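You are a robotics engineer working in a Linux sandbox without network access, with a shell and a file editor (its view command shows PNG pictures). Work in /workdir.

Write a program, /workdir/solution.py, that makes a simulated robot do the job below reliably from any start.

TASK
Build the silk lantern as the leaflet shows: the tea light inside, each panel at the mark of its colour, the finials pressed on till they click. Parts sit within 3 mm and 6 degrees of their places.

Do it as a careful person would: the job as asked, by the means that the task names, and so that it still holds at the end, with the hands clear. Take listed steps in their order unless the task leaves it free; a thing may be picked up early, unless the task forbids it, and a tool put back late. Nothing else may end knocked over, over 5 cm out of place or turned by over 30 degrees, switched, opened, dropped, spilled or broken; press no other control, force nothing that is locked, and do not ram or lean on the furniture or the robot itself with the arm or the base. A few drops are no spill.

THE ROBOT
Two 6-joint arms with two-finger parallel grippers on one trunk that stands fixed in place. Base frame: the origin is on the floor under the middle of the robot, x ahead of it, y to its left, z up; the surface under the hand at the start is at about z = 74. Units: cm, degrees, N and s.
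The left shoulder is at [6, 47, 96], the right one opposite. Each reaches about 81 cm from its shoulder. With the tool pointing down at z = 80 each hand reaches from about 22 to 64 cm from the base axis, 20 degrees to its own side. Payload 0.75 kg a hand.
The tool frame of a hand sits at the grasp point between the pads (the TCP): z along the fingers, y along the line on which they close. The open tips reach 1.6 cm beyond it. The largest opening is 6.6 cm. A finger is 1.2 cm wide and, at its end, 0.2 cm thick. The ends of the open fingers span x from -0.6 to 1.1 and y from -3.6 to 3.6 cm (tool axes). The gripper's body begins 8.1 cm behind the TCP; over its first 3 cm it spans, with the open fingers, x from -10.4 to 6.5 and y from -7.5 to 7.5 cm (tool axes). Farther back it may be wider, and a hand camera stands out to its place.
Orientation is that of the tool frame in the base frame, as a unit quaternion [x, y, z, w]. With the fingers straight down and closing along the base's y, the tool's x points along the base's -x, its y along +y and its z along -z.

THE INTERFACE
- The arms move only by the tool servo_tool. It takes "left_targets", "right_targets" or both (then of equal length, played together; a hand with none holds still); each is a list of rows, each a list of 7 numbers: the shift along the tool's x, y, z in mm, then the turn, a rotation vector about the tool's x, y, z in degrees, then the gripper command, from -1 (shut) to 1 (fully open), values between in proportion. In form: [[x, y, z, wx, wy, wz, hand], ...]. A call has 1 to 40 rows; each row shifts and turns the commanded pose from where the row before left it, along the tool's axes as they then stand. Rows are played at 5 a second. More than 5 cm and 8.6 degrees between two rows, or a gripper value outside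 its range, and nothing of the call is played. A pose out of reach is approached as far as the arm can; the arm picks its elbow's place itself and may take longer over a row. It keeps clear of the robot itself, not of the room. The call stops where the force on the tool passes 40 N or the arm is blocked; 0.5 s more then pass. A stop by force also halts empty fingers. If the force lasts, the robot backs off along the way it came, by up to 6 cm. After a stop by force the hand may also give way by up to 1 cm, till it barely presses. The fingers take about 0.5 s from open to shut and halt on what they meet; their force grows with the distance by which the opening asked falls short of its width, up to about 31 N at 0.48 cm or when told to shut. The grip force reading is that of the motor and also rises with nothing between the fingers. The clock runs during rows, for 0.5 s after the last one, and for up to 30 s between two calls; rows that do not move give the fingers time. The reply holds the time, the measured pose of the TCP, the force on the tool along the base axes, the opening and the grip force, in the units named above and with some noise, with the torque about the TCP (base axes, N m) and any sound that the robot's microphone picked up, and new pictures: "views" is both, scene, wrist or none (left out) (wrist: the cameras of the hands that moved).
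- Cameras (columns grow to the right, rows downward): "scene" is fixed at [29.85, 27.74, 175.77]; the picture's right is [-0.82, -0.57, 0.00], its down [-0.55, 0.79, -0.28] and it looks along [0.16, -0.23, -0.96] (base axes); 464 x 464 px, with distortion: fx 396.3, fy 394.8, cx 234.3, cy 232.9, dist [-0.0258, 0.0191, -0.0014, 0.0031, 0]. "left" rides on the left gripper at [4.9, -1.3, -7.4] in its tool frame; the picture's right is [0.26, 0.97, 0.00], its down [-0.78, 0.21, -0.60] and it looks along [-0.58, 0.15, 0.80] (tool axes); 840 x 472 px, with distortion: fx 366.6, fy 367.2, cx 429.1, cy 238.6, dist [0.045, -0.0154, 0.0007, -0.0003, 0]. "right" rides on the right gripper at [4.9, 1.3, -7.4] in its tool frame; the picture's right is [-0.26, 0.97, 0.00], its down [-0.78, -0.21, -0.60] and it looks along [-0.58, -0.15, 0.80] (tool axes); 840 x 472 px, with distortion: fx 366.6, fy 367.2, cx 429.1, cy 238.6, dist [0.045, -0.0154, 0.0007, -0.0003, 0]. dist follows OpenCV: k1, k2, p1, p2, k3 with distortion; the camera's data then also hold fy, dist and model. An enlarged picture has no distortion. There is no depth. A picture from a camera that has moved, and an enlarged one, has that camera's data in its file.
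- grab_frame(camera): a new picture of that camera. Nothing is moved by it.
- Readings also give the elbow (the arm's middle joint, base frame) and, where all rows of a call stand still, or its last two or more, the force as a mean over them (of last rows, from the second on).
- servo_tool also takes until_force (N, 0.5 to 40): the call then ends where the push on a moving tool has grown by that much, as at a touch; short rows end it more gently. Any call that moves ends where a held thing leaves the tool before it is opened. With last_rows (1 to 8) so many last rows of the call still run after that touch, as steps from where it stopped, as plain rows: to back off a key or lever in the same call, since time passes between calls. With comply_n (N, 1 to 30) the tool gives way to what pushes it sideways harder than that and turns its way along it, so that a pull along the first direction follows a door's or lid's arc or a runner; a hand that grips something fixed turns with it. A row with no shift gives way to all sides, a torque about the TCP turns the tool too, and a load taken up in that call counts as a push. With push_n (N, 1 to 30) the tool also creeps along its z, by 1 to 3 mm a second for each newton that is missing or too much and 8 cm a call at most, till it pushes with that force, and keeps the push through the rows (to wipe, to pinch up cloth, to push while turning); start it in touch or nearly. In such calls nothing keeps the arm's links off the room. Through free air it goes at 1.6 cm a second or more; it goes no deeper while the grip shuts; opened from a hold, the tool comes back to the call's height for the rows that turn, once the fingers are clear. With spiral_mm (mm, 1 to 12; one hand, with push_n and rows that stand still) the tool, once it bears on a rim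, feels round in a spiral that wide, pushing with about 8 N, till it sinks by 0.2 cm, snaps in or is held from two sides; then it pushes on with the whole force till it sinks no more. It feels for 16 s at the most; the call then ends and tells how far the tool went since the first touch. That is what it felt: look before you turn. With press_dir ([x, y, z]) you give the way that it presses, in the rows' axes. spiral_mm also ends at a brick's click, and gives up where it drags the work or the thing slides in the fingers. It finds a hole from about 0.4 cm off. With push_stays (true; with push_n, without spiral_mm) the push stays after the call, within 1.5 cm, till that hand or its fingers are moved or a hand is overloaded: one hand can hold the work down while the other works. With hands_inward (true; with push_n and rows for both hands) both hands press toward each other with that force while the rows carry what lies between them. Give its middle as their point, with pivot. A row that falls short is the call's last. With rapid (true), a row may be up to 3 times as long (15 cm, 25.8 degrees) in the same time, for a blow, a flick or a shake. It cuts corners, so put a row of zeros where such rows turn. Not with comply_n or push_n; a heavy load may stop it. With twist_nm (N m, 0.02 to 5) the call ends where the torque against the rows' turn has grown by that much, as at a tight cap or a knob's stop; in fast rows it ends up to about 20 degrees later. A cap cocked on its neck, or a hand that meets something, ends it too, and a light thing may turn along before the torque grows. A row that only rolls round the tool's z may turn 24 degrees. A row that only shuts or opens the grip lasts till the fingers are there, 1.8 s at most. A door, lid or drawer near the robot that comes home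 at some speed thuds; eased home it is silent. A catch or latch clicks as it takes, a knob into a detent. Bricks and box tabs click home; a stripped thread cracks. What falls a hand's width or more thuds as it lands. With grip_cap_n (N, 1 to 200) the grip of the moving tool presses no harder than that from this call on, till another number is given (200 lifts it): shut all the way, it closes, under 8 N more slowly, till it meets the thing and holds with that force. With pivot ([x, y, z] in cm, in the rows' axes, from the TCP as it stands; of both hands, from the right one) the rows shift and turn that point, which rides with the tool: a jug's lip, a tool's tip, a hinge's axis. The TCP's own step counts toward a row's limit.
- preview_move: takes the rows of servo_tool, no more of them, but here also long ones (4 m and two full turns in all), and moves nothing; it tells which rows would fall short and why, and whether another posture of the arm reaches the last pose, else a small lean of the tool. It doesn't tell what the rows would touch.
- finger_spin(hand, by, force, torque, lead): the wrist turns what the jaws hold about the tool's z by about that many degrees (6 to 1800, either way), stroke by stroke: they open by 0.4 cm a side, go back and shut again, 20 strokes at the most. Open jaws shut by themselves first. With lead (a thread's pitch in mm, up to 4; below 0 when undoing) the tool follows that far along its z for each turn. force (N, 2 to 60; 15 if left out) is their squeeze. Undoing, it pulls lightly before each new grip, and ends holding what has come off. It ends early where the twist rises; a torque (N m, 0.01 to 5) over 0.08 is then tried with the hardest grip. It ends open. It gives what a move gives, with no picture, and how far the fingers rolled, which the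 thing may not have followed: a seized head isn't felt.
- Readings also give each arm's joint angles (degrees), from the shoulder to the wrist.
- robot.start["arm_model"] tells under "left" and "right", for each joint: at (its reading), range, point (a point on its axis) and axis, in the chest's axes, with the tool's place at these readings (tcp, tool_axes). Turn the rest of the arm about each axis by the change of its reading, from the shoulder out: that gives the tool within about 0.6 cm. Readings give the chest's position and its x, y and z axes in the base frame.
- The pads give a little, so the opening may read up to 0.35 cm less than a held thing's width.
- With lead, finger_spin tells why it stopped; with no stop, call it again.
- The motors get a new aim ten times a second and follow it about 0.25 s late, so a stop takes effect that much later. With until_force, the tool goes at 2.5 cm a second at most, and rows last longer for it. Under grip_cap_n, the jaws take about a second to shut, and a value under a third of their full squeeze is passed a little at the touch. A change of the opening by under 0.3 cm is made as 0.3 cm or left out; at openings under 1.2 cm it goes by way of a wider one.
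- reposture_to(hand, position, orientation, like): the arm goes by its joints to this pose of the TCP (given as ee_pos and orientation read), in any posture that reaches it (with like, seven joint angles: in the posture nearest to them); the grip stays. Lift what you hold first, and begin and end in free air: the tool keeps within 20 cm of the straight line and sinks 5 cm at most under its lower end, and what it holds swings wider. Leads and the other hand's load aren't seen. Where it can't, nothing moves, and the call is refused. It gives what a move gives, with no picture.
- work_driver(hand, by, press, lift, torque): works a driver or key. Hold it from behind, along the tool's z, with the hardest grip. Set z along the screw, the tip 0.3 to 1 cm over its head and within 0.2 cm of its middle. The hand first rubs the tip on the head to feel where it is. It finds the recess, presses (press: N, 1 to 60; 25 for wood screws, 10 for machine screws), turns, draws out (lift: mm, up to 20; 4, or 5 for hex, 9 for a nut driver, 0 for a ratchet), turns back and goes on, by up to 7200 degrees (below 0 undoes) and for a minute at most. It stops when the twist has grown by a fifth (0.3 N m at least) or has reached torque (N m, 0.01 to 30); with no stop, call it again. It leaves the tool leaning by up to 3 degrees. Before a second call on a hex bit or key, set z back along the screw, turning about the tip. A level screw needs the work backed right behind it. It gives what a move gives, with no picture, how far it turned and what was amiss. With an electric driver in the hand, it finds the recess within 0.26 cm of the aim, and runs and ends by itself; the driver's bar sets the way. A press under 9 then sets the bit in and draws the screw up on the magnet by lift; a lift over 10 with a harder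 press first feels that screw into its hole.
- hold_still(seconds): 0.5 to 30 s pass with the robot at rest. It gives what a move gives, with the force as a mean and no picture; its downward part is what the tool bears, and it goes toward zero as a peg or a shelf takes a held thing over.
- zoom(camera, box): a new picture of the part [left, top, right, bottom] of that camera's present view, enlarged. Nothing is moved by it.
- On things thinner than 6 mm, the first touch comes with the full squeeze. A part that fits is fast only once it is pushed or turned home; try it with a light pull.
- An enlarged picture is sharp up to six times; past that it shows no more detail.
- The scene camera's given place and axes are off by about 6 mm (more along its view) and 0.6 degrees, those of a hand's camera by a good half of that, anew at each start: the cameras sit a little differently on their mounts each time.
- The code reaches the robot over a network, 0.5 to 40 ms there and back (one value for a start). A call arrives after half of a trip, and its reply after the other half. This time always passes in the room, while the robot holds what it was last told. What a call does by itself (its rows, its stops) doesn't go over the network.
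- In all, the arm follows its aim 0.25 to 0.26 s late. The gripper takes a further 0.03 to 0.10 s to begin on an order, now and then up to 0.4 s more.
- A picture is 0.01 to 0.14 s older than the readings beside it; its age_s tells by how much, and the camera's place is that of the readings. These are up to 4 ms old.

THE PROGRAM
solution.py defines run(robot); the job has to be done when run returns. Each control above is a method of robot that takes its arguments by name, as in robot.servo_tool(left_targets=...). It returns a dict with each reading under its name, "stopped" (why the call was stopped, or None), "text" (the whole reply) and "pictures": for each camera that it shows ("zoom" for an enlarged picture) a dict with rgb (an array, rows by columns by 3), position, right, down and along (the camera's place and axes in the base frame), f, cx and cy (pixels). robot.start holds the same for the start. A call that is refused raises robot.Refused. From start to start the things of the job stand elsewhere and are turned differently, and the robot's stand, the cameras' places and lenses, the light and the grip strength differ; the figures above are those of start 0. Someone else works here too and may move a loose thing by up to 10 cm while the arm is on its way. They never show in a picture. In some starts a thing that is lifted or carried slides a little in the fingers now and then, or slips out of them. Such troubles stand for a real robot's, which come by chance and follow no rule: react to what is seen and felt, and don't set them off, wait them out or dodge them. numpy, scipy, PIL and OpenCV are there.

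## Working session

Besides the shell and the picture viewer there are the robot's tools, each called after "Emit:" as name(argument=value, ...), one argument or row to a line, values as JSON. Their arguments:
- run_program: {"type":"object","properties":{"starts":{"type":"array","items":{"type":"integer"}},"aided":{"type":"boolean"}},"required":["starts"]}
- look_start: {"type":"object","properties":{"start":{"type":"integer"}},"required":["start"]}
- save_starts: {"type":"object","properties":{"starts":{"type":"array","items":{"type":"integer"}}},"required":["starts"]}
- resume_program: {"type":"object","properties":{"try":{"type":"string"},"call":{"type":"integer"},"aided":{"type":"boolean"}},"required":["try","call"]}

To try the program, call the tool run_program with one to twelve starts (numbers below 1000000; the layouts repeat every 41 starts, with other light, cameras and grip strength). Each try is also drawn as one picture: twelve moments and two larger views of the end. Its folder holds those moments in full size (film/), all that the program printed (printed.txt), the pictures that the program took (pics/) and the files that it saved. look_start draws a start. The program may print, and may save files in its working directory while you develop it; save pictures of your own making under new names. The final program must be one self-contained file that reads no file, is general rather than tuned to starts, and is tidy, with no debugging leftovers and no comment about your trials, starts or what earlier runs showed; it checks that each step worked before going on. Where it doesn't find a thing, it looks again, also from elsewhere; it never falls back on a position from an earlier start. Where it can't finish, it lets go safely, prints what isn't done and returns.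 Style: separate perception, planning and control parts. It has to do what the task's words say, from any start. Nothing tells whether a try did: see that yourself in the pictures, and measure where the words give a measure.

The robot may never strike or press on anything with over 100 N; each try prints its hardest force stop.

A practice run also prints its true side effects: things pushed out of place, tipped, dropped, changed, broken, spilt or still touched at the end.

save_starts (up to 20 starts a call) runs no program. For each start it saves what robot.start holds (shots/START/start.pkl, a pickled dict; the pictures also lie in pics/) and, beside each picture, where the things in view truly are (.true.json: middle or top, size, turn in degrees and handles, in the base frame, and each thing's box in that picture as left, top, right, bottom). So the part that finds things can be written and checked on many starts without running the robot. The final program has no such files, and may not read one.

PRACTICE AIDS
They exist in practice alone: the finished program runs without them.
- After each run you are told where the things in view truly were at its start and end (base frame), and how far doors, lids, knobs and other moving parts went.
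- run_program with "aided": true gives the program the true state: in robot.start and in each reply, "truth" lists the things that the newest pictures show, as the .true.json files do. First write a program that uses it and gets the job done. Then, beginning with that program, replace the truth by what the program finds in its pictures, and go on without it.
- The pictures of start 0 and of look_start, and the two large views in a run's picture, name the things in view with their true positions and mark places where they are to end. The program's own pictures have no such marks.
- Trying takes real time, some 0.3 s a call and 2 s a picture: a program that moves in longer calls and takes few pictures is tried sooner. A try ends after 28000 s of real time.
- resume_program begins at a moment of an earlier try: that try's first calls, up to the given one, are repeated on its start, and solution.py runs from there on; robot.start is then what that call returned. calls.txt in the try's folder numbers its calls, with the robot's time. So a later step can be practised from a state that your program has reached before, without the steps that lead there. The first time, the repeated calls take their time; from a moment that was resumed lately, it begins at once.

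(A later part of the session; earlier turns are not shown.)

```bash
cd /workdir && grep -E "RESULT|TROUBLE|PLAN|slid|STOP|TEXT|search|gap" runs/026_start15/notes.txt | cut -c1-170 | sed -n '14,200p'; grep -B3 -A1 TROUBLE runs/026_start6/notes.txt | head -8 | cut -c1-170; grep -E "TROUBLE|STOP|fell" runs/026_start{2,5}/notes.txt; grep -B8 Traceback runs/026_start{2,5}/notes.txt | cut -c1-170;  grep -A22 Traceback runs/026_start{2,5}/notes.txt | grep File | sed 's/.*line//' | tr '\n' ' '
```

```text
206 t369.4 RESULT False post [0.66 0.3 ] [([38.1, 3.5, 80.1], -87.0, 0)]
206 t369.4 PLAN post [ 49.11 -22.63  79.46] right tilt -0.0 [0.3  0.   8.95] 0 0.05
216 t387.3 gap 2.11
251 t444.5 RESULT False post [0.37 0.53] [([38.7, -6.5, 80.1], -177.0, 0)]
251 t444.5 PLAN post [ 55.65 -22.32  79.41] right tilt -8.0 [0.19 0.   8.98] 0 0.26
261 t466.0 gap 2.11
327 t543.9 RESULT False post [0.31 0.35] [([28.2, 3.0, 80.1], 3.0, 0)]
327 t543.9 PLAN post [ 55.29 -16.22  79.46] right tilt -8.0 [0.19 0.   8.98] 0 0.29
336 t561.2 gap 2.11
371 t613.1 RESULT False post [0.39 0.22] [([28.7, -7.1, 80.1], -87.0, 0)]
371 t613.1 slide left [31.79  3.38] -94.11 6.61
382 t642.7 gap 0.53
388 t657.1 slid [-0.12 -0.01  0.   -0.   -0.   -0.02]
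388 t657.1 PLAN yellow panel [40.28 23.82 79.28] left tilt -0.0 [-1.7   0.    9.15] 0 0.01
399 t682.5 gap 0.19
551 t879.5 RESULT False yellow panel [1.94 0.97] []
551 t879.5 PLAN red panel [45.88 24.07 79.25] left tilt -0.0 [-1.7   0.    9.15] 0 0.21
560 t895.8 gap 0.19
601 t966.5 RESULT False red panel [0.91 0.92] []
601 t966.5 PLAN black panel [51.39 24.32 79.26] left tilt -0.0 [-1.7   0.    9.15] 0 0.02
611 t987.4 gap 0.19
663 t1053.8 RESULT False black panel [4.42 1.01] []
663 t1053.8 PLAN black panel [32.13  8.42 79.9 ] left tilt -0.0 [-1.7   0.    9.15] 0 0.01
673 t1074.2 gap 0.19
760 t1167.2 TROUBLE the hand does not settle
760 t1167.2 PLAN black panel [31.89  8.41 92.  ] left tilt -2.48 [-1.82  0.03  9.  ] 0 0.01
805 t1219.4 RESULT False black panel [0.88 1.15] []
805 t1219.4 PLAN blue panel [56.89 24.6  79.28] left tilt -0.0 [-1.7   0.    9.15] 0 0.1
815 t1239.2 gap 0.19
868 t1308.7 RESULT False blue panel [3.03 1.4 ] []
868 t1308.7 PLAN blue panel [36.55  3.02 80.05] left tilt -0.0 [-1.7   0.    9.15] 0 0.07
871 t1319.8 TROUBLE the arm met something on its way
871 t1319.8 PLAN blue panel [36.55  3.02 80.05] left tilt -0.0 [-1.7   0.    9.15] 0 0.07
880 t1330.8 gap 0.19
938 t1418.1 RESULT False blue panel [3.68 1.3 ] []
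938 t1418.1 PLAN blue panel [36.54  3.09 79.97] left tilt -0.0 [-1.7   0.    9.15] 0 0.07
947 t1436.5 gap 0.19
1013 t1526.2 RESULT False blue panel [4.   1.16] []
1013 t1526.2 PLAN blue panel [36.57  3.06 79.93] left tilt -0.0 [-1.7   0.    9.15] 0 0.07
1022 t1543.8 gap 0.19
1081 t1627.7 RESULT False blue panel [4.59 1.31] []
1081 t1627.7 PLAN blue panel [36.56  2.98 79.86] left tilt -0.0 [-1.7   0.    9.15] 0 0.08
1091 t1646.1 gap 0.19
1143 t1723.8 RESULT False blue panel [3.18 1.4 ] []
1143 t1723.8 PLAN blue panel [36.55  3.03 80.03] left tilt -0.0 [-1.7   0.    9.15] 0 0.07
1154 t1743.7 gap 0.19
1204 t1821.2 RESULT False blue panel [2.77 1.27] []
1204 t1821.2 PLAN top frame [ 37.89 -24.68  76.41] right tilt -0.0 [0.3 5.1 1.8] 0 0.03
1214 t1845.1 gap 2.9
1218 t1865.9 STOPPED stopped in row 32 (right hand): the held thing left the tool; the commanded pose is now the measured one
1219 t1866.7 TROUBLE the arm met something on its way
1219 t1866.7 PLAN top frame [ 42.01 -18.79  90.29] right tilt 1.02 [0.32 5.1  1.78] 0 0.02
1220 t1876.0 TROUBLE the top frame has slipped out of the fingers
1234 t1917.6 search 0 [] []
1234 t1917.6 PLAN top frame [ 43.37 -22.45  76.69] right tilt -0.0 [0.3 5.1 1.8] 0 0.07
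1244 t1943.8 gap 2.9
1289 t2001.8 RESULT False top frame [0.76 0.34] [([32.3, 3.2, 85.3], 85.0, 0)]
1325 t2098.9 PLAN finial [ 47.76 -28.11  75.93] right tilt -20.0 [-0.08  0.    2.  ] 0 1.22
1334 t2130.0 gap 1.7
1386 t2189.6 TEXT heard: snap
1392 t2195.8 RESULT True finial [0.45 0.23] [([37.8, 8.0, 86.8], -56.0, 0)]
1392 t2195.8 PLAN finial [ 57.21 -31.01  75.93] right tilt -20.0 [-0.08  0.    2.  ] 0 0.95
1402 t2218.0 gap 1.66
1614 t2471.3 TEXT heard: snap
1624 t2483.4 RESULT True finial [0.36 0.08] [([27.8, 9.1, 86.8], -90.0, 0)]
1624 t2483.4 PLAN finial [ 54.39 -36.61  74.85] right tilt -45.0 [-0.6   0.    1.93] 0 5.25
1636 t2510.3 gap 1.66
1710 t2595.6 TEXT heard: snap
1716 t2601.7 RESULT True finial [2.37 2.09] [([36.8, -1.8, 86.8], 4.0, 0)]
1716 t2601.7 PLAN finial [ 58.1  -36.41  74.83] right tilt 90.0 [1.15 0.   0.6 ] None 9.02
1724 t2619.8 gap 1.66
1744 t2659.8 PLAN finial [ 52.66 -54.14  74.9 ] right tilt -90.0 [-1.15  0.    1.2 ] None 8.62
1755 t2688.2 gap 1.63
1775 t2734.0 PLAN finial [ 52.41 -40.15  74.94] right tilt -45.0 [-0.6   0.    1.93] 0 4.61
1785 t2752.5 STOPPED stopped in row 2 (right hand): the force on the tool passed its limit at 47 N (the readings are from after the stop); the commanded pose is now the m
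1785 t2752.5 TEXT stops so far: 1, the hardest at 47 N
1786 t2753.2 TEXT stops so far: 1, the hardest at 47 N
1787 t2754.1 TEXT stops so far: 1, the hardest at 47 N
1788 t2756.1 TEXT stops so far: 1, the hardest at 47 N
1788 t2756.1 TROUBLE the hand met something
1788 t2756.1 PLAN finial [ 52.4  -40.14  74.93] right tilt -45.0 [-0.6   0.    1.93] 0 4.62
1789 t2759.1 TEXT stops so far: 1, the hardest at 47 N
1790 t2760.6 TEXT stops so far: 1, the hardest at 47 N
1791 t2761.3 TEXT stops so far: 1, the hardest at 47 N
1792 t2763.5 TEXT stops so far: 1, the hardest at 47 N
1793 t2764.2 TEXT stops so far: 1, the hardest at 47 N
1794 t2765.6 TEXT stops so far: 1, the hardest at 47 N
1795 t2766.5 TEXT stops so far: 1, the hardest at 47 N
1796 t2767.4 TEXT stops so far: 1, the hardest at 47 N
1797 t2768.3 TEXT stops so far: 1, the hardest at 47 N
1798 t2769.3 STOPPED stopped in row 2 (right hand): the force on the tool passed its limit at 47 N (the readings are from after the stop); the commanded pose is now the m
1798 t2769.3 TEXT stops so far: 2, the hardest at 47 N
1799 t2770.0 TEXT stops so far: 2, the hardest at 47 N
1800 t2770.9 TEXT stops so far: 2, the hardest at 47 N
1801 t2772.9 TEXT stops so far: 2, the hardest at 47 N
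1801 t2772.9 TROUBLE the hand met something
1801 t2772.9 PLAN finial [ 52.41 -40.12  74.92] right tilt -45.0 [-0.6   0.    1.93] 0 4.63
1802 t2776.2 TEXT stops so far: 2, the hardest at 47 N
1803 t2777.7 TEXT stops so far: 2, the hardest at 47 N
1804 t2778.4 TEXT stops so far: 2, the hardest at 47 N
1805 t2780.4 TEXT stops so far: 2, the hardest at 47 N
1806 t2781.1 TEXT stops so far: 2, the hardest at 47 N
1807 t2782.5 TEXT stops so far: 2, the hardest at 47 N
1808 t2783.4 TEXT stops so far: 2, the hardest at 47 N
1809 t2784.3 TEXT stops so far: 2, the hardest at 47 N
1810 t2785.5 STOPPED stopped in row 2 (right hand): the force on the tool passed its limit at 46 N (the readings are from after the stop); the commanded pose is now the m
1810 t2785.5 TEXT stops so far: 3, the hardest at 47 N
1811 t2786.2 TEXT stops so far: 3, the hardest at 47 N
1812 t2787.2 TEXT stops so far: 3, the hardest at 47 N
1813 t2789.1 TEXT stops so far: 3, the hardest at 47 N
1813 t2789.1 TROUBLE the hand met something
1813 t2789.1 PLAN finial [ 52.42 -40.12  74.91] right tilt -45.0 [-0.6   0.    1.93] 0 4.64
1814 t2791.9 TEXT stops so far: 3, the hardest at 47 N
1815 t2793.4 TEXT stops so far: 3, the hardest at 47 N
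1816 t2794.1 TEXT stops so far: 3, the hardest at 47 N
1817 t2796.3 TEXT stops so far: 3, the hardest at 47 N
1818 t2797.0 TEXT stops so far: 3, the hardest at 47 N
1819 t2798.5 TEXT stops so far: 3, the hardest at 47 N
1820 t2799.4 TEXT stops so far: 3, the hardest at 47 N
1821 t2800.4 TEXT stops so far: 3, the hardest at 47 N
1822 t2801.3 TEXT stops so far: 3, the hardest at 47 N
1823 t2802.5 STOPPED stopped in row 2 (right hand): the force on the tool passed its limit at 42 N (the readings are from after the stop); the commanded pose is now the m
1823 t2802.5 TEXT stops so far: 4, the hardest at 47 N
1824 t2803.2 TEXT stops so far: 4, the hardest at 47 N
1825 t2804.2 TEXT stops so far: 4, the hardest at 47 N
1826 t2806.3 TEXT stops so far: 4, the hardest at 47 N
1826 t2806.3 TROUBLE the hand met something
1826 t2806.3 PLAN finial [ 52.54 -39.97  74.91] right tilt -45.0 [-0.6   0.    1.93] 0 4.7
1827 t2809.6 TEXT stops so far: 4, the hardest at 47 N
1828 t2811.1 TEXT stops so far: 4, the hardest at 47 N
1829 t2811.8 TEXT stops so far: 4, the hardest at 47 N
1830 t2813.8 TEXT stops so far: 4, the hardest at 47 N
1831 t2814.6 TEXT stops so far: 4, the hardest at 47 N
1832 t2816.1 TEXT stops so far: 4, the hardest at 47 N
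1833 t2817.0 TEXT stops so far: 4, the hardest at 47 N
1834 t2817.9 TEXT stops so far: 4, the hardest at 47 N
1835 t2819.0 STOPPED stopped in row 2 (right hand): the force on the tool passed its limit at 49 N (the readings are from after the stop); the commanded pose is now the m
1835 t2819.0 TEXT stops so far: 5, the hardest at 49 N
1836 t2819.8 TEXT stops so far: 5, the hardest at 49 N
1837 t2820.7 TEXT stops so far: 5, the hardest at 49 N
1838 t2822.6 TEXT stops so far: 5, the hardest at 49 N
1838 t2822.6 TROUBLE the hand met something
1838 t2822.6 PLAN finial [ 52.56 -39.96  74.91] right tilt -45.0 [-0.6   0.    1.93] 0 4.73
1839 t2826.8 TEXT stops so far: 5, the hardest at 49 N
1840 t2828.3 TEXT stops so far: 5, the hardest at 49 N
1841 t2829.0 TEXT stops so far: 5, the hardest at 49 N
1842 t2831.0 TEXT stops so far: 5, the hardest at 49 N
1843 t2831.8 TEXT stops so far: 5, the hardest at 49 N
1844 t2833.1 TEXT stops so far: 5, the hardest at 49 N
1845 t2834.1 TEXT stops so far: 5, the hardest at 49 N
1846 t2835.0 TEXT stops so far: 5, the hardest at 49 N
1847 t2836.0 STOPPED stopped in row 2 (right hand): the force on the tool passed its limit at 48 N (the readings are from after the stop); the commanded pose is now the m
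1847 t2836.0 TEXT stops so far: 6, the hardest at 49 N
1848 t2836.8 TEXT stops so far: 6, the hardest at 49 N
1849 t2837.7 TEXT stops so far: 6, the hardest at 49 N
1850 t2839.6 TEXT stops so far: 6, the hardest at 49 N
1850 t2839.6 TROUBLE the hand met something
1850 t2839.6 PLAN finial [ 52.56 -39.95  74.91] right tilt -45.0 [-0.6   0.    1.93] 0 4.71
1851 t2843.5 TEXT stops so far: 6, the hardest at 49 N
1852 t2844.9 TEXT stops so far: 6, the hardest at 49 N
1853 t2845.7 TEXT stops so far: 6, the hardest at 49 N
1854 t2847.7 TEXT stops so far: 6, the hardest at 49 N
1855 t2848.4 TEXT stops so far: 6, the hardest at 49 N
1856 t2849.9 TEXT stops so far: 6, the hardest at 49 N
1857 t2850.8 TEXT stops so far: 6, the hardest at 49 N
1858 t2851.7 TEXT stops so far: 6, the hardest at 49 N
1859 t2853.1 STOPPED stopped in row 2 (right hand): the force on the tool passed its limit at 44 N (the readings are from after the stop); the commanded pose is now the m
1859 t2853.1 TEXT stops so far: 7, the hardest at 49 N
1860 t2853.9 TEXT stops so far: 7, the hardest at 49 N
1861 t2854.8 TEXT stops so far: 7, the hardest at 49 N
1862 t2856.7 TEXT stops so far: 7, the hardest at 49 N
1862 t2856.7 TROUBLE the hand met something
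1862 t2856.7 PLAN finial [ 52.57 -39.94  74.91] right tilt -45.0 [-0.6   0.    1.93] 0 4.71
1863 t2860.7 TEXT stops so far: 7, the hardest at 49 N
1864 t2862.2 TEXT stops so far: 7, the hardest at 49 N
1865 t2862.9 TEXT stops so far: 7, the hardest at 49 N
1866 t2864.9 TEXT stops so far: 7, the hardest at 49 N
1867 t2865.6 TEXT stops so far: 7, the hardest at 49 N
1868 t2867.1 TEXT stops so far: 7, the hardest at 49 N
1869 t2868.0 TEXT stops so far: 7, the hardest at 49 N
1870 t2868.9 TEXT stops so far: 7, the hardest at 49 N
1871 t2869.9 STOPPED stopped in row 2 (right hand): the force on the tool passed its limit at 48 N (the readings are from after the stop); the commanded pose is now the m
1871 t2869.9 TEXT stops so far: 8, the hardest at 49 N
1872 t2870.6 TEXT stops so far: 8, the hardest at 49 N
1873 t2871.5 TEXT stops so far: 8, the hardest at 49 N
1874 t2873.5 TEXT stops so far: 8, the hardest at 49 N
1874 t2873.5 TROUBLE the hand met something
52 t145.6 STUDY tea light [30.13 23.24 75.42] True [30.14 23.08 75.55] 23.78 [(1.09, 24), (0.09, 90), (0.08, 90), (0.06, 90)] [([30.5, 22.9, 76.5], 24)]
52 t145.6 CHECKPOINT 
52 t145.6 PLAN tea light [30.14 23.08 75.55] left tilt -0.0 [0.3 0.  2.5] 0 1.05
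55 t156.0 TROUBLE the arm met something on its way
55 t156.0 CHECKPOINT 
--
1448 t2087.3 thread [-0.5  0.2  0.9  0.   0.1  0.1] [0.1 0.  6.2] 2.8
1449 t2088.3 thread [-0.8  0.8  0.9  0.2  0.1  0.1] [-0.5 -1.6  5.8] 2.8
runs/026_start2/notes.txt-568 t837.0   fit red panel m 0.64 seen 1050 like 0.90 sur 1 [-0.3  0.2 -0.2  0.2  0.   0.1]
runs/026_start2/notes.txt-568 t837.0 drift [-0.05 -0.   -0.02] [ 0.  -0.   0.1]
runs/026_start2/notes.txt-569 t838.6 reach [-1.9  0.2 -6.2]
runs/026_start2/notes.txt-570 t839.5 reach [-0.9 -0.3 -2.9]
runs/026_start2/notes.txt-571 t840.4 reach [ 0.1 -0.3 -0. ]
runs/026_start2/notes.txt-572 t841.5 gap 0.17
runs/026_start2/notes.txt-572 t841.5 held [-0.4  0.3 -0.4  0.4 -0.2  0.1]
runs/026_start2/notes.txt-573 t843.2 watch [ 26.28 -10.29  87.86] [ 0.62  0.76 -0.19]
runs/026_start2/notes.txt:Traceback (most recent call last):
--
runs/026_start5/notes.txt-45 t132.8 drift [ 0.  0. -0.] [-0.  0. -0.]
runs/026_start5/notes.txt-46 t134.2 reach [-2.4  1.5 -7.2]
runs/026_start5/notes.txt-47 t135.2 reach [-1.3  0.7 -3. ]
runs/026_start5/notes.txt-48 t136.1 reach [-0.7  0.5 -0.8]
runs/026_start5/notes.txt-49 t137.0 reach [0.2 0.  1.3]
runs/026_start5/notes.txt-50 t138.1 gap 0.53
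runs/026_start5/notes.txt-56 t152.5   fit base m 0.86 seen 2101 like 0.76 sur 2 [ 5.3 -0.6  0.9 -0.1  0.1  2.5]
runs/026_start5/notes.txt-56 t152.5 slid [ 0.53 -0.05  0.01 -0.    0.    0.04]
runs/026_start5/notes.txt:Traceback (most recent call last):
 2386, in run  2260, in build  2238, in step  2203, in advance  2165, in put_in  2093, in post_watch  1874, in go  1741, in travel  2386, in run  2260, in build  2237, in step  1945, in study  1874, in go  1741, in travel  1718, in follow  2348, in played 
```

```bash
cd /workdir; wc -l src/*.py; cat dev/mk.sh; cat src/a_geometry.py src/b_shapes.py
```

```text
   162 src/a_geometry.py
   270 src/b_shapes.py
   297 src/c_perception.py
   235 src/d_scene.py
   291 src/e_eyes.py
   393 src/f_planning.py
   184 src/g_control.py
   447 src/h_task.py
  2279 total
#!/bin/bash
# builds a development solution.py
cd /workdir
cat src/*.py dev/rec.py > solution.py
cat >> solution.py <<EOT

def run(robot):
    r=REC[0]=Recorder(robot);hooks()
    S=int(os.getcwd().split('start')[-1])
    if 1000<=S<3000:
        to_do=Builder.to_do;Builder.to_do=lambda s:[t for t in to_do(s) if t[0].kind in (('finial',) if S<2000 else ('post','panel'))]
    if 1500<=S<2000 or 2500<=S<3000:spiral_hook()
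    try:
        b=Builder(r);b.build();b.finish()
    except Exception:traceback.print_exc(file=open('notes.txt','a'));print('EXC')
    finally:r.save()
EOT
python -c "import solution"
"""Builds the silk lantern: tea light, four posts, four panels, top frame, four finials.

The parts of the program:
  geometry    poses and the kinematics of the arms
  shapes      models of the parts and of the hand
  perception  fits the models to the hand cameras' pictures; a Kalman filter holds
              the poses of all things together with the errors of the arms' readings
  planning    grasps, resting places and paths that are in reach and clear
  control     moves the arms and makes up for the friction of their joints
  task        the steps of the leaflet, each one checked before the next

Lengths are in cm and angles in radians. A pose is a 4 x 4 matrix.
"""
import itertools
from collections import namedtuple
from contextlib import contextmanager, suppress

import cv2
import numpy as np
from scipy.ndimage import gaussian_filter1d
from scipy.optimize import lsq_linear
from scipy.spatial.transform import Rotation

# =============================================================================
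# Geometry
# =============================================================================

DEG = np.pi / 180
EX, EY, EZ = np.eye(3)
norm = np.linalg.norm


def turn(rotvec):
    return cv2.Rodrigues(np.asarray(rotvec, float))[0]


def rotvec(rotation):
    return Rotation.from_matrix(rotation).as_rotvec()


def pose_of(position=(0, 0, 0), rotation=None):
    pose = np.eye(4)
    pose[:3, 3] = position
    if rotation is not None:
        pose[:3, :3] = rotation
    return pose


def spin(axis, angle):
    return pose_of(rotation=turn(axis * angle))


def flat_pose(x, y, z, yaw):
    return pose_of((x, y, z), turn(EZ * yaw))


def inverse(pose):
    rotation = pose[:3, :3].T
    return pose_of(-rotation @ pose[:3, 3], rotation)


def carry(pose, points):
    return np.asarray(points) @ pose[:3, :3].T + pose[:3, 3]


def shifted(pose, shift):
    return pose_of(pose[:3, 3] + shift, pose[:3, :3])


def nudged(pose, step):
    """The pose shifted by step[:3] and turned by step[3:] about its own origin."""
    return pose_of(pose[:3, 3] + step[:3], turn(step[3:]) @ pose[:3, :3])


def step_between(start, end):
    return np.r_[end[:3, 3] - start[:3, 3], rotvec(end[:3, :3] @ start[:3, :3].T)]


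def lever(offset):
    """Maps a step at one point of a body to the step at the point `offset` further on."""
    x, y, z = offset
    matrix = np.eye(6)
    matrix[:3, 3:] = [[0, z, -y], [-z, 0, x], [y, -x, 0]]
    return matrix


def both_axes(rotation):
    return np.kron(np.eye(2), rotation)


def yaw_of(pose):
    return np.arctan2(pose[1, 0], pose[0, 0])


def tilt_of(pose):
    return np.arccos(np.clip(pose[2, 2], -1, 1))


def wrapped(angle, period=2 * np.pi):
    return (angle + period / 2) % period - period / 2


def between(start, end, part):
    return nudged(start, part * step_between(start, end))


class Kinematics:
    """One arm: waist, shoulder, elbow, forearm roll, wrist pitch and wrist roll."""

    AXES = np.array([EZ, EY, EY, EZ, EY, EZ])
    LINKS = np.array([[0, 0, 0], [6, 0, 30], [0, 0, 30], [0, 0, 0], [0, 0, 20], [0, 0, 0.]])
    LOW = np.array([-170, -95, 26, -170, 14, -165]) * DEG
    HIGH = np.array([170, 66, 160, 170, 120, 165]) * DEG
    SPAN = 60.1

    def __init__(self, name):
        self.side = 1 if name == "left" else -1
        self.shoulder = np.array([6, 47 * self.side, 96.])
        self.signs = np.array([-self.side, 1, 1, -self.side, 1, -self.side])

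    def from_readings(self, degrees):
        return np.delete(degrees, 2) * self.signs * DEG

    def to_readings(self, joints):
        return np.insert(joints * self.signs / DEG, 2, 0)

    def chain(self, joints):
        """The tool's pose and its Jacobian."""
        rotation, point, axes, points = np.eye(3), self.shoulder, [], []
        for angle, axis, link in zip(joints, self.AXES, self.LINKS):
            axes.append(rotation @ axis)
            points.append(point)
            rotation = rotation @ turn(axis * angle)
            point = point + rotation @ link
        jacobian = np.c_[np.cross(axes, point - np.array(points)), axes].T
        return pose_of(point, rotation), jacobian

    def tool(self, joints):
        return self.chain(joints)[0]

    def wrist(self, poses):
        """Where the wrist is, seen from the shoulder."""
        return poses[..., :3, 3] - self.LINKS[4, 2] * poses[..., :3, 2] - self.shoulder

    def solve(self, poses):
        """The joint angles for one or many tool poses; NaN where one is too far away."""
        upper, fore = norm(self.LINKS[1]), norm(self.LINKS[2])
        kink = np.arctan2(self.LINKS[1, 0], self.LINKS[1, 2])
        x, y, z = np.moveaxis(self.wrist(poses), -1, 0)
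        cosine = (x * x + y * y + z * z - upper ** 2 - fore ** 2) / (2 * upper * fore)
        waist, bend = np.arctan2(y, x), np.arccos(np.where(np.abs(cosine) <= 1, cosine, np.nan))
        lean = np.arctan2(np.hypot(x, y), z) - np.arctan2(fore * np.sin(bend), upper + fore * cosine)
        cw, sw, cp, sp = np.cos(waist), np.sin(waist), np.cos(lean + bend), np.sin(lean + bend)
        forearm = np.stack([cw * cp, sw * cp, -sp, -sw, cw, 0 * sw, cw * sp, sw * sp, cp], axis=-1)
        m = forearm.reshape(*waist.shape, 3, 3) @ poses[..., :3, :3]
        return np.stack([waist, lean - kink, bend + kink, np.arctan2(m[..., 1, 2], m[..., 0, 2]),
                         np.arccos(np.clip(m[..., 2, 2], -1, 1)),
                         np.arctan2(m[..., 2, 1], -m[..., 2, 0])], axis=-1)

    def margin(self, joints):
        """How far the joints are inside their working range; negative outside it."""
        return np.nan_to_num(np.minimum(joints - self.LOW, self.HIGH - joints).min(axis=-1), nan=-1.)


# =============================================================================
# Shapes
# =============================================================================

TABLE = 74.0
PLATE_TOP, RECESS, SEAT, ROD_TOP, ROD_SPOT = 1.8, 1.2, 1.4, 12.65, 5.0
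POST_HEIGHT, PANEL_HEIGHT, PANEL_HALF = 9.5, 9.0, 4.25
FRAME_THICK, BOARD_THICK = 0.8, 0.8
COLOURS = ("yellow", "red", "black", "blue")

# Directions in log RGB in which a material stands out from what is around it.
BRIGHT = np.ones(3) / 3
STANDS_OUT = {"gold": np.array([.5, .3, -.8]), "yellow": np.array([.3, .5, -.8]),
              "red": np.array([.8, -.6, -.2]), "blue": np.array([-.7, -.1, .8]),
              "black": -BRIGHT}
ANY = np.zeros(3)


def square(half, x=0., y=0., half_y=None):
    return np.array([[1, -1], [1, 1], [-1, 1], [-1, -1]]) * [half, half_y or half] + [x, y]


class Shape:
    """A thing's edges, coloured spots and solid boxes, in its own frame.

    Each edge sample knows the two faces that meet there, which tell from where it is seen,
    and may know on which side of it the colour is stronger in the direction of its key.
    """

    SPACING = 0.2
    FIELDS = ("point", "tangent", "face1", "face2", "side", "key", "crease", "length", "line")

    def __init__(self, turns=1, flips=False, height=0.):
        self.rows, self.boxes, self.spots = [], [], []
        self.round, self.height = turns > 4, height
        upends = [np.eye(4), pose_of(EZ * height, turn(EX * np.pi))][:1 + flips]
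        self.symmetries = np.array([upend @ spin(EZ, 2 * np.pi * k / turns)
                                    for upend in upends for k in range(turns)])

    def edge(self, start, end, face1, face2, key=ANY, side=None, crease=True, line=None):
        start, end = np.array(start, float), np.array(end, float)
        length = norm(end - start)
        count = int(np.ceil(length / self.SPACING))
        side = -(face1 + face2) if side is None else side
        line = len(self.rows) if line is None else line
        for part in (np.arange(count) + .5) / count:
            self.rows.append((start + part * (end - start), (end - start) / length, face1, face2,
                              side, key, crease, length / count, line))

    def prism(self, outline, bottom, top, frame=np.eye(4), key=ANY, crease=True, foot=True):
        """Edges of an upright prism; its outline runs anticlockwise, a hole's clockwise."""
        corners, up = carry(frame, np.c_[outline, np.zeros(len(outline))]), frame[:3, 2]
        walls = np.cross(np.roll(corners, -1, axis=0) - corners, up)
        walls /= norm(walls, axis=1, keepdims=True)
        for i, (a, b) in enumerate(zip(corners, np.roll(corners, -1, axis=0))):
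            self.edge(a + top * up, b + top * up, up, walls[i], key, crease=crease)
            if foot:
                self.edge(a + bottom * up, b + bottom * up, -up, walls[i], key, crease=crease)
            if np.cross(walls[i - 1], walls[i]) @ up > 0:
                self.edge(a + bottom * up, a + top * up, walls[i - 1], walls[i], key,
                          crease=crease)

    def decal(self, corners, face, key):
        """A flat outline, anticlockwise about its face, with the key stronger inside."""
        for a, b in zip(corners, np.roll(corners, -1, axis=0)):
            self.edge(a, b, face, face, key, side=np.cross(face, b - a))

    def ring(self, centre, radius, face, key=ANY):
        angles = np.linspace(0, 2 * np.pi, 12 + int(20 * radius), endpoint=False)
        across = turn(EX * np.pi) if face[2] < 0 else np.eye(3)
        corners = centre + radius * 1.005 * np.c_[np.cos(angles), np.sin(angles), 0 * angles] @ across
        first = len(self.rows)
        for i, (a, b) in enumerate(zip(corners, np.roll(corners, -1, axis=0))):
            self.edge(a, b, face, face, key, np.cross(face, b - a), line=first + 4 * i // len(angles))

    def lathe(self, profile, x=0., y=0., key=ANY, creases=(), sides=48):
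        """A turned body; the profile lists (radius, height) from the bottom up."""
        profile, first = np.array(profile, float), len(self.rows)
        slopes = np.diff(profile, axis=0)
        slopes /= norm(slopes, axis=1, keepdims=True)

        def at(i, angle):
            return [x + profile[i, 0] * np.cos(angle), y + profile[i, 0] * np.sin(angle), profile[i, 1]]

        def face(i, angle):
            return np.array([slopes[i, 1] * np.cos(angle), slopes[i, 1] * np.sin(angle), -slopes[i, 0]])

        half = np.pi / sides
        for angle in np.arange(sides) * 2 * half:
            for i in range(len(slopes)):
                if slopes[i, 1] > 0:
                    self.edge(at(i, angle), at(i + 1, angle), face(i, angle - half),
                              face(i, angle + half), key, crease=False)
                if i:
                    self.edge(at(i, angle), at(i, angle + 2 * half), face(i - 1, angle + half),
                              face(i, angle + half), key, crease=i in creases,
                              line=first + 4 * i + int(angle / np.pi * 2))

    def box(self, centre, half, frame=np.eye(4)):
        self.boxes.append((carry(frame, centre), np.abs(frame[:3, :3] @ half)))

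    def paint(self, material, points, face=ANY):
        self.spots += [(point, face, material) for point in np.array(points, float)]

    def finish(self):
        for name, column in zip(self.FIELDS, zip(*self.rows)):
            setattr(self, name, np.array(column))
        if self.spots:
            self.spot, self.facing, self.material = map(np.array, zip(*self.spots))
        self.boxes = np.array(self.boxes).reshape(-1, 2, 3)
        low, high = self.point.min(axis=0), self.point.max(axis=0)
        self.middle, self.radius = (low + high) / 2, norm(high - low) / 2
        return self


QUARTERS = [spin(EZ, k * np.pi / 2) for k in range(4)]

# Where the parts belong, in the frame of the base.
SEATS = {"light": [pose_of(EZ * RECESS)],
         "post": [quarter @ pose_of((ROD_SPOT, ROD_SPOT, SEAT)) for quarter in QUARTERS],
         "panel": [quarter @ flat_pose(ROD_SPOT, 0, PLATE_TOP, np.pi / 2) for quarter in QUARTERS],
         "frame": [pose_of(EZ * (SEAT + POST_HEIGHT))],
         "finial": [quarter @ pose_of((ROD_SPOT, ROD_SPOT, SEAT + POST_HEIGHT + FRAME_THICK))
                    for quarter in QUARTERS]}


def at_height(outline, z):
    return np.c_[outline, np.full(len(outline), z)]


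def base_shape():
    shape = Shape(4)
    shape.prism(square(7.4), 0, PLATE_TOP)
    shape.box((0, 0, PLATE_TOP / 2), (7.4, 7.4, PLATE_TOP / 2))
    for quarter in QUARTERS:
        mark = PLATE_TOP + .03
        shape.decal(carry(quarter, at_height(square(.85, 6.45, 0, 2.15), mark)), EZ, BRIGHT)
        shape.decal(carry(quarter, at_height(square(.7, 6.45, 0, 2.0), mark)), EZ, -BRIGHT)
        shape.decal(carry(quarter, at_height(square(1.18, ROD_SPOT, ROD_SPOT), PLATE_TOP)), EZ, ANY)
        x, y, _ = carry(quarter, (ROD_SPOT, ROD_SPOT, 0))
        shape.lathe([(.3, PLATE_TOP), (.3, ROD_TOP - .1), (.2, ROD_TOP), (0, ROD_TOP)], x, y,
                    creases=(2,), sides=20)
        shape.box((x, y, ROD_TOP / 2), (.26, .26, ROD_TOP / 2))
        shape.paint("brown", carry(quarter, at_height(
            [(3, 0), (2.5, 2.5), (6.7, 3), (6.7, -3), (6.8, 6.8), (0.8, 0.8)], PLATE_TOP)))
        shape.paint("not brown", carry(quarter, [(6.45, 0, mark), (6.45, 1.2, mark), (6.45, -1.2, mark)]))
    return shape.finish()


def post_shape():
    shape, half, groove, core = Shape(4, True, POST_HEIGHT), 1.1, .21, .7
    side = at_height([(half, -half), (half, -groove), (core, -groove), (core, groove), (half, groove)], 0)
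    outline = np.vstack([carry(quarter, side) for quarter in QUARTERS])[:, :2]
    shape.prism(outline, 0, POST_HEIGHT)
    shape.box((0, 0, POST_HEIGHT / 2), (core, core, POST_HEIGHT / 2))
    for z, face in ((POST_HEIGHT, EZ), (0, -EZ)):
        shape.ring(EZ * z, .37, face, -BRIGHT)
        shape.paint("shade", [(0, 0, z)] * 2, face)
        shape.paint("wood", at_height(square(.7), z), face)
    for quarter in QUARTERS:
        wing, face = (half - groove) / 2, quarter[:3, 0]
        shape.box((half - wing, half - wing, POST_HEIGHT / 2), (wing, wing, POST_HEIGHT / 2), quarter)
        for z in (2, 5, 8):
            shape.paint("wood", carry(quarter, [(half, .65, z), (half, -.65, z)]), face)
            shape.paint("shade", carry(quarter, [(half - .1, 0, z)]), face)
    return shape.finish()


def panel_shape(colour):
    shape, middle, border = Shape(2, False, PANEL_HEIGHT), PANEL_HEIGHT / 2, .8
    upright = spin(EX, np.pi / 2)
    shape.prism(square(PANEL_HALF, 0, middle, middle), -.15, .15, upright, STANDS_OUT[colour], False)
    for frame in (upright, spin(EZ, np.pi) @ upright):
        window = at_height(square(PANEL_HALF - border, 0, middle, middle - border), .15)
        shape.decal(carry(frame, window), frame[:3, 2], -STANDS_OUT[colour])
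    shape.box((0, 0, middle), (PANEL_HALF, .15, middle))
    rim, top = PANEL_HALF - border / 2, PANEL_HEIGHT - border / 2
    shape.paint(colour, [(x, 0, top) for x in np.linspace(-rim, rim, 7)])
    shape.paint(colour, [(x, 0, z) for x in (-rim, rim) for z in (3, 5, 7)])
    shape.paint("not " + colour, [(x, y, PANEL_HEIGHT + .5) for x in (-2, 2) for y in (-1, 1)])
    return shape.finish()


def frame_shape():
    shape = Shape(4, False, FRAME_THICK)
    shape.prism(square(6.6), 0, FRAME_THICK)
    shape.prism(square(3.6)[::-1], 0, FRAME_THICK)
    for quarter in QUARTERS:
        shape.ring(carry(quarter, (ROD_SPOT, ROD_SPOT, FRAME_THICK)), .38, EZ)
        shape.box((5.1, 0, FRAME_THICK / 2), (1.5, 6.6, FRAME_THICK / 2), quarter)
        shape.paint("brown", carry(quarter, at_height(
            [(4.2, 0), (6, 0), (4.2, 3), (6, 3), (4.2, -3), (6, -3), (6, 6)], FRAME_THICK)))
        shape.paint("not brown", carry(quarter, at_height([(2.2, 0), (2, 2)], FRAME_THICK)))
    return shape.finish()


def finial_shape():
    shape = Shape(24, False, 2.1)
    shape.lathe([(0, 0), (.89, 0), (.89, 1.4), (.75, 1.8), (.4, 2.1), (0, 2.1)], key=STANDS_OUT["gold"], creases=(1, 4))
    shape.ring(EZ * 0, .35, -EZ, -BRIGHT)
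    shape.box((0, 0, 1.0), (.7, .7, 1.0))
    shape.paint("gold", [(0, 0, .5), (0, 0, 1), (0, 0, 1.6), *at_height(square(.4), 1)])
    return shape.finish()


def light_shape():
    shape = Shape(24, False, 1.9)
    shape.lathe([(0, 0), (1.9, 0), (1.9, 1.9), (0, 1.9)], creases=(1, 2))
    shape.box((0, 0, .95), (1.4, 1.4, .95))
    shape.box((0, 0, 2.8), (.3, .3, 1.0))
    shape.paint("flame", [(0, 0, 2.7), (0, 0, 3.1)])
    shape.paint("white", [*at_height(square(.9), 1.9), *at_height(square(1.1), .8)])
    return shape.finish()


class Gripper:
    """The hand in its tool frame."""

    TIP, PAD_MIDDLE, OPEN = 1.65, .3, 6.6
    # A finger from its tip to its knuckle: z, the least and the greatest x, its thickness.
    FINGER = np.array([(TIP, -.2, .8, .2), (-4.1, -2.25, 2.0, 2.6)])
    KNUCKLE = np.array([(-4.1, -2.25, 2.0, 2.6), (-4.7, -2.5, 2.8, 2.6), (-5.3, -2.7, 3.05, 2.6),
                        (-6.2, -3.0, 2.8, 2.6)])
    # The edges of a finger that its camera sees, and the side on which the finger lies.
    EDGES = (((.789, .195, TIP), (1.646, 1.93, -2.5), -EX), ((-.15, 0, TIP), (.75, 0, TIP), -EZ),
             ((-.19, -.015, TIP), (-1.663, .389, -2.5), EY))
    # Centres and half sizes of the rail, the camera, the bracket opposite it and the wrist.
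    BODY = np.array([((0, 0, -8.9), (2.0, 7.5, 1.4)), ((4.9, 0, -8.4), (1.7, 2.8, 1.6)),
                     ((-6.5, 0, -11.8), (3.9, 3.2, 2.3)), ((0, 0, -15), (4, 4, 5))])

    @staticmethod
    def corners(sections, gap, side):
        return np.array([(x, side * (gap / 2 + y), z) for z, low, high, thick in sections
                         for x in (low, high) for y in (0, thick)])

    @classmethod
    def shape(cls, gap):
        shape = Shape()
        for mirror in ((1, 1, 1), (1, -1, 1)):
            for start, end, into in cls.EDGES:
                shape.edge((start + EY * gap / 2) * mirror, (end + EY * gap / 2) * mirror,
                           EX - EZ, EX - EZ, -BRIGHT, side=into * mirror)
        return shape.finish()

    @classmethod
    def boxes(cls, gap):
        return np.concatenate([cls.BODY, [((.3, side * (gap / 2 + half), z), (2 * half, half, 2.3))
                                          for side in (1, -1) for z, half in ((-.7, .8), (-5.3, 1.4))]])

    @classmethod
    def balls(cls, gap):
        """Balls (x, y, z, radius) that line the hand, with the room to be left around it."""
        sections = np.vstack([cls.FINGER, cls.KNUCKLE[1:]])[::-1]
        balls = []
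        for z in np.arange(cls.TIP, -7, -.55):
            low, high, thick = (np.interp(z, sections[:, 0], sections[:, k]) for k in (1, 2, 3))
            room = min(.03 + .1 * (cls.TIP - z), .45)
            balls += [(x, side * (gap / 2 + y), z, room) for side in (1, -1) for y in (0, thick)
                      for x in np.linspace(low, high, 2 + int((high - low) / .8))]
        return np.vstack([balls] + [box_balls(centre, half - .5, 1.3, .9) for centre, half in cls.BODY])


def box_balls(centre, half, spacing, radius):
    """Balls on the surface of a box."""
    axes = [np.linspace(-1, 1, 2 + int(2 * size / spacing)) for size in half]
    grid = np.stack(np.meshgrid(*axes), axis=-1).reshape(-1, 3)
    points = centre + half * grid[np.abs(grid).max(axis=1) == 1]
    return np.c_[points, np.full(len(points), radius)]
```

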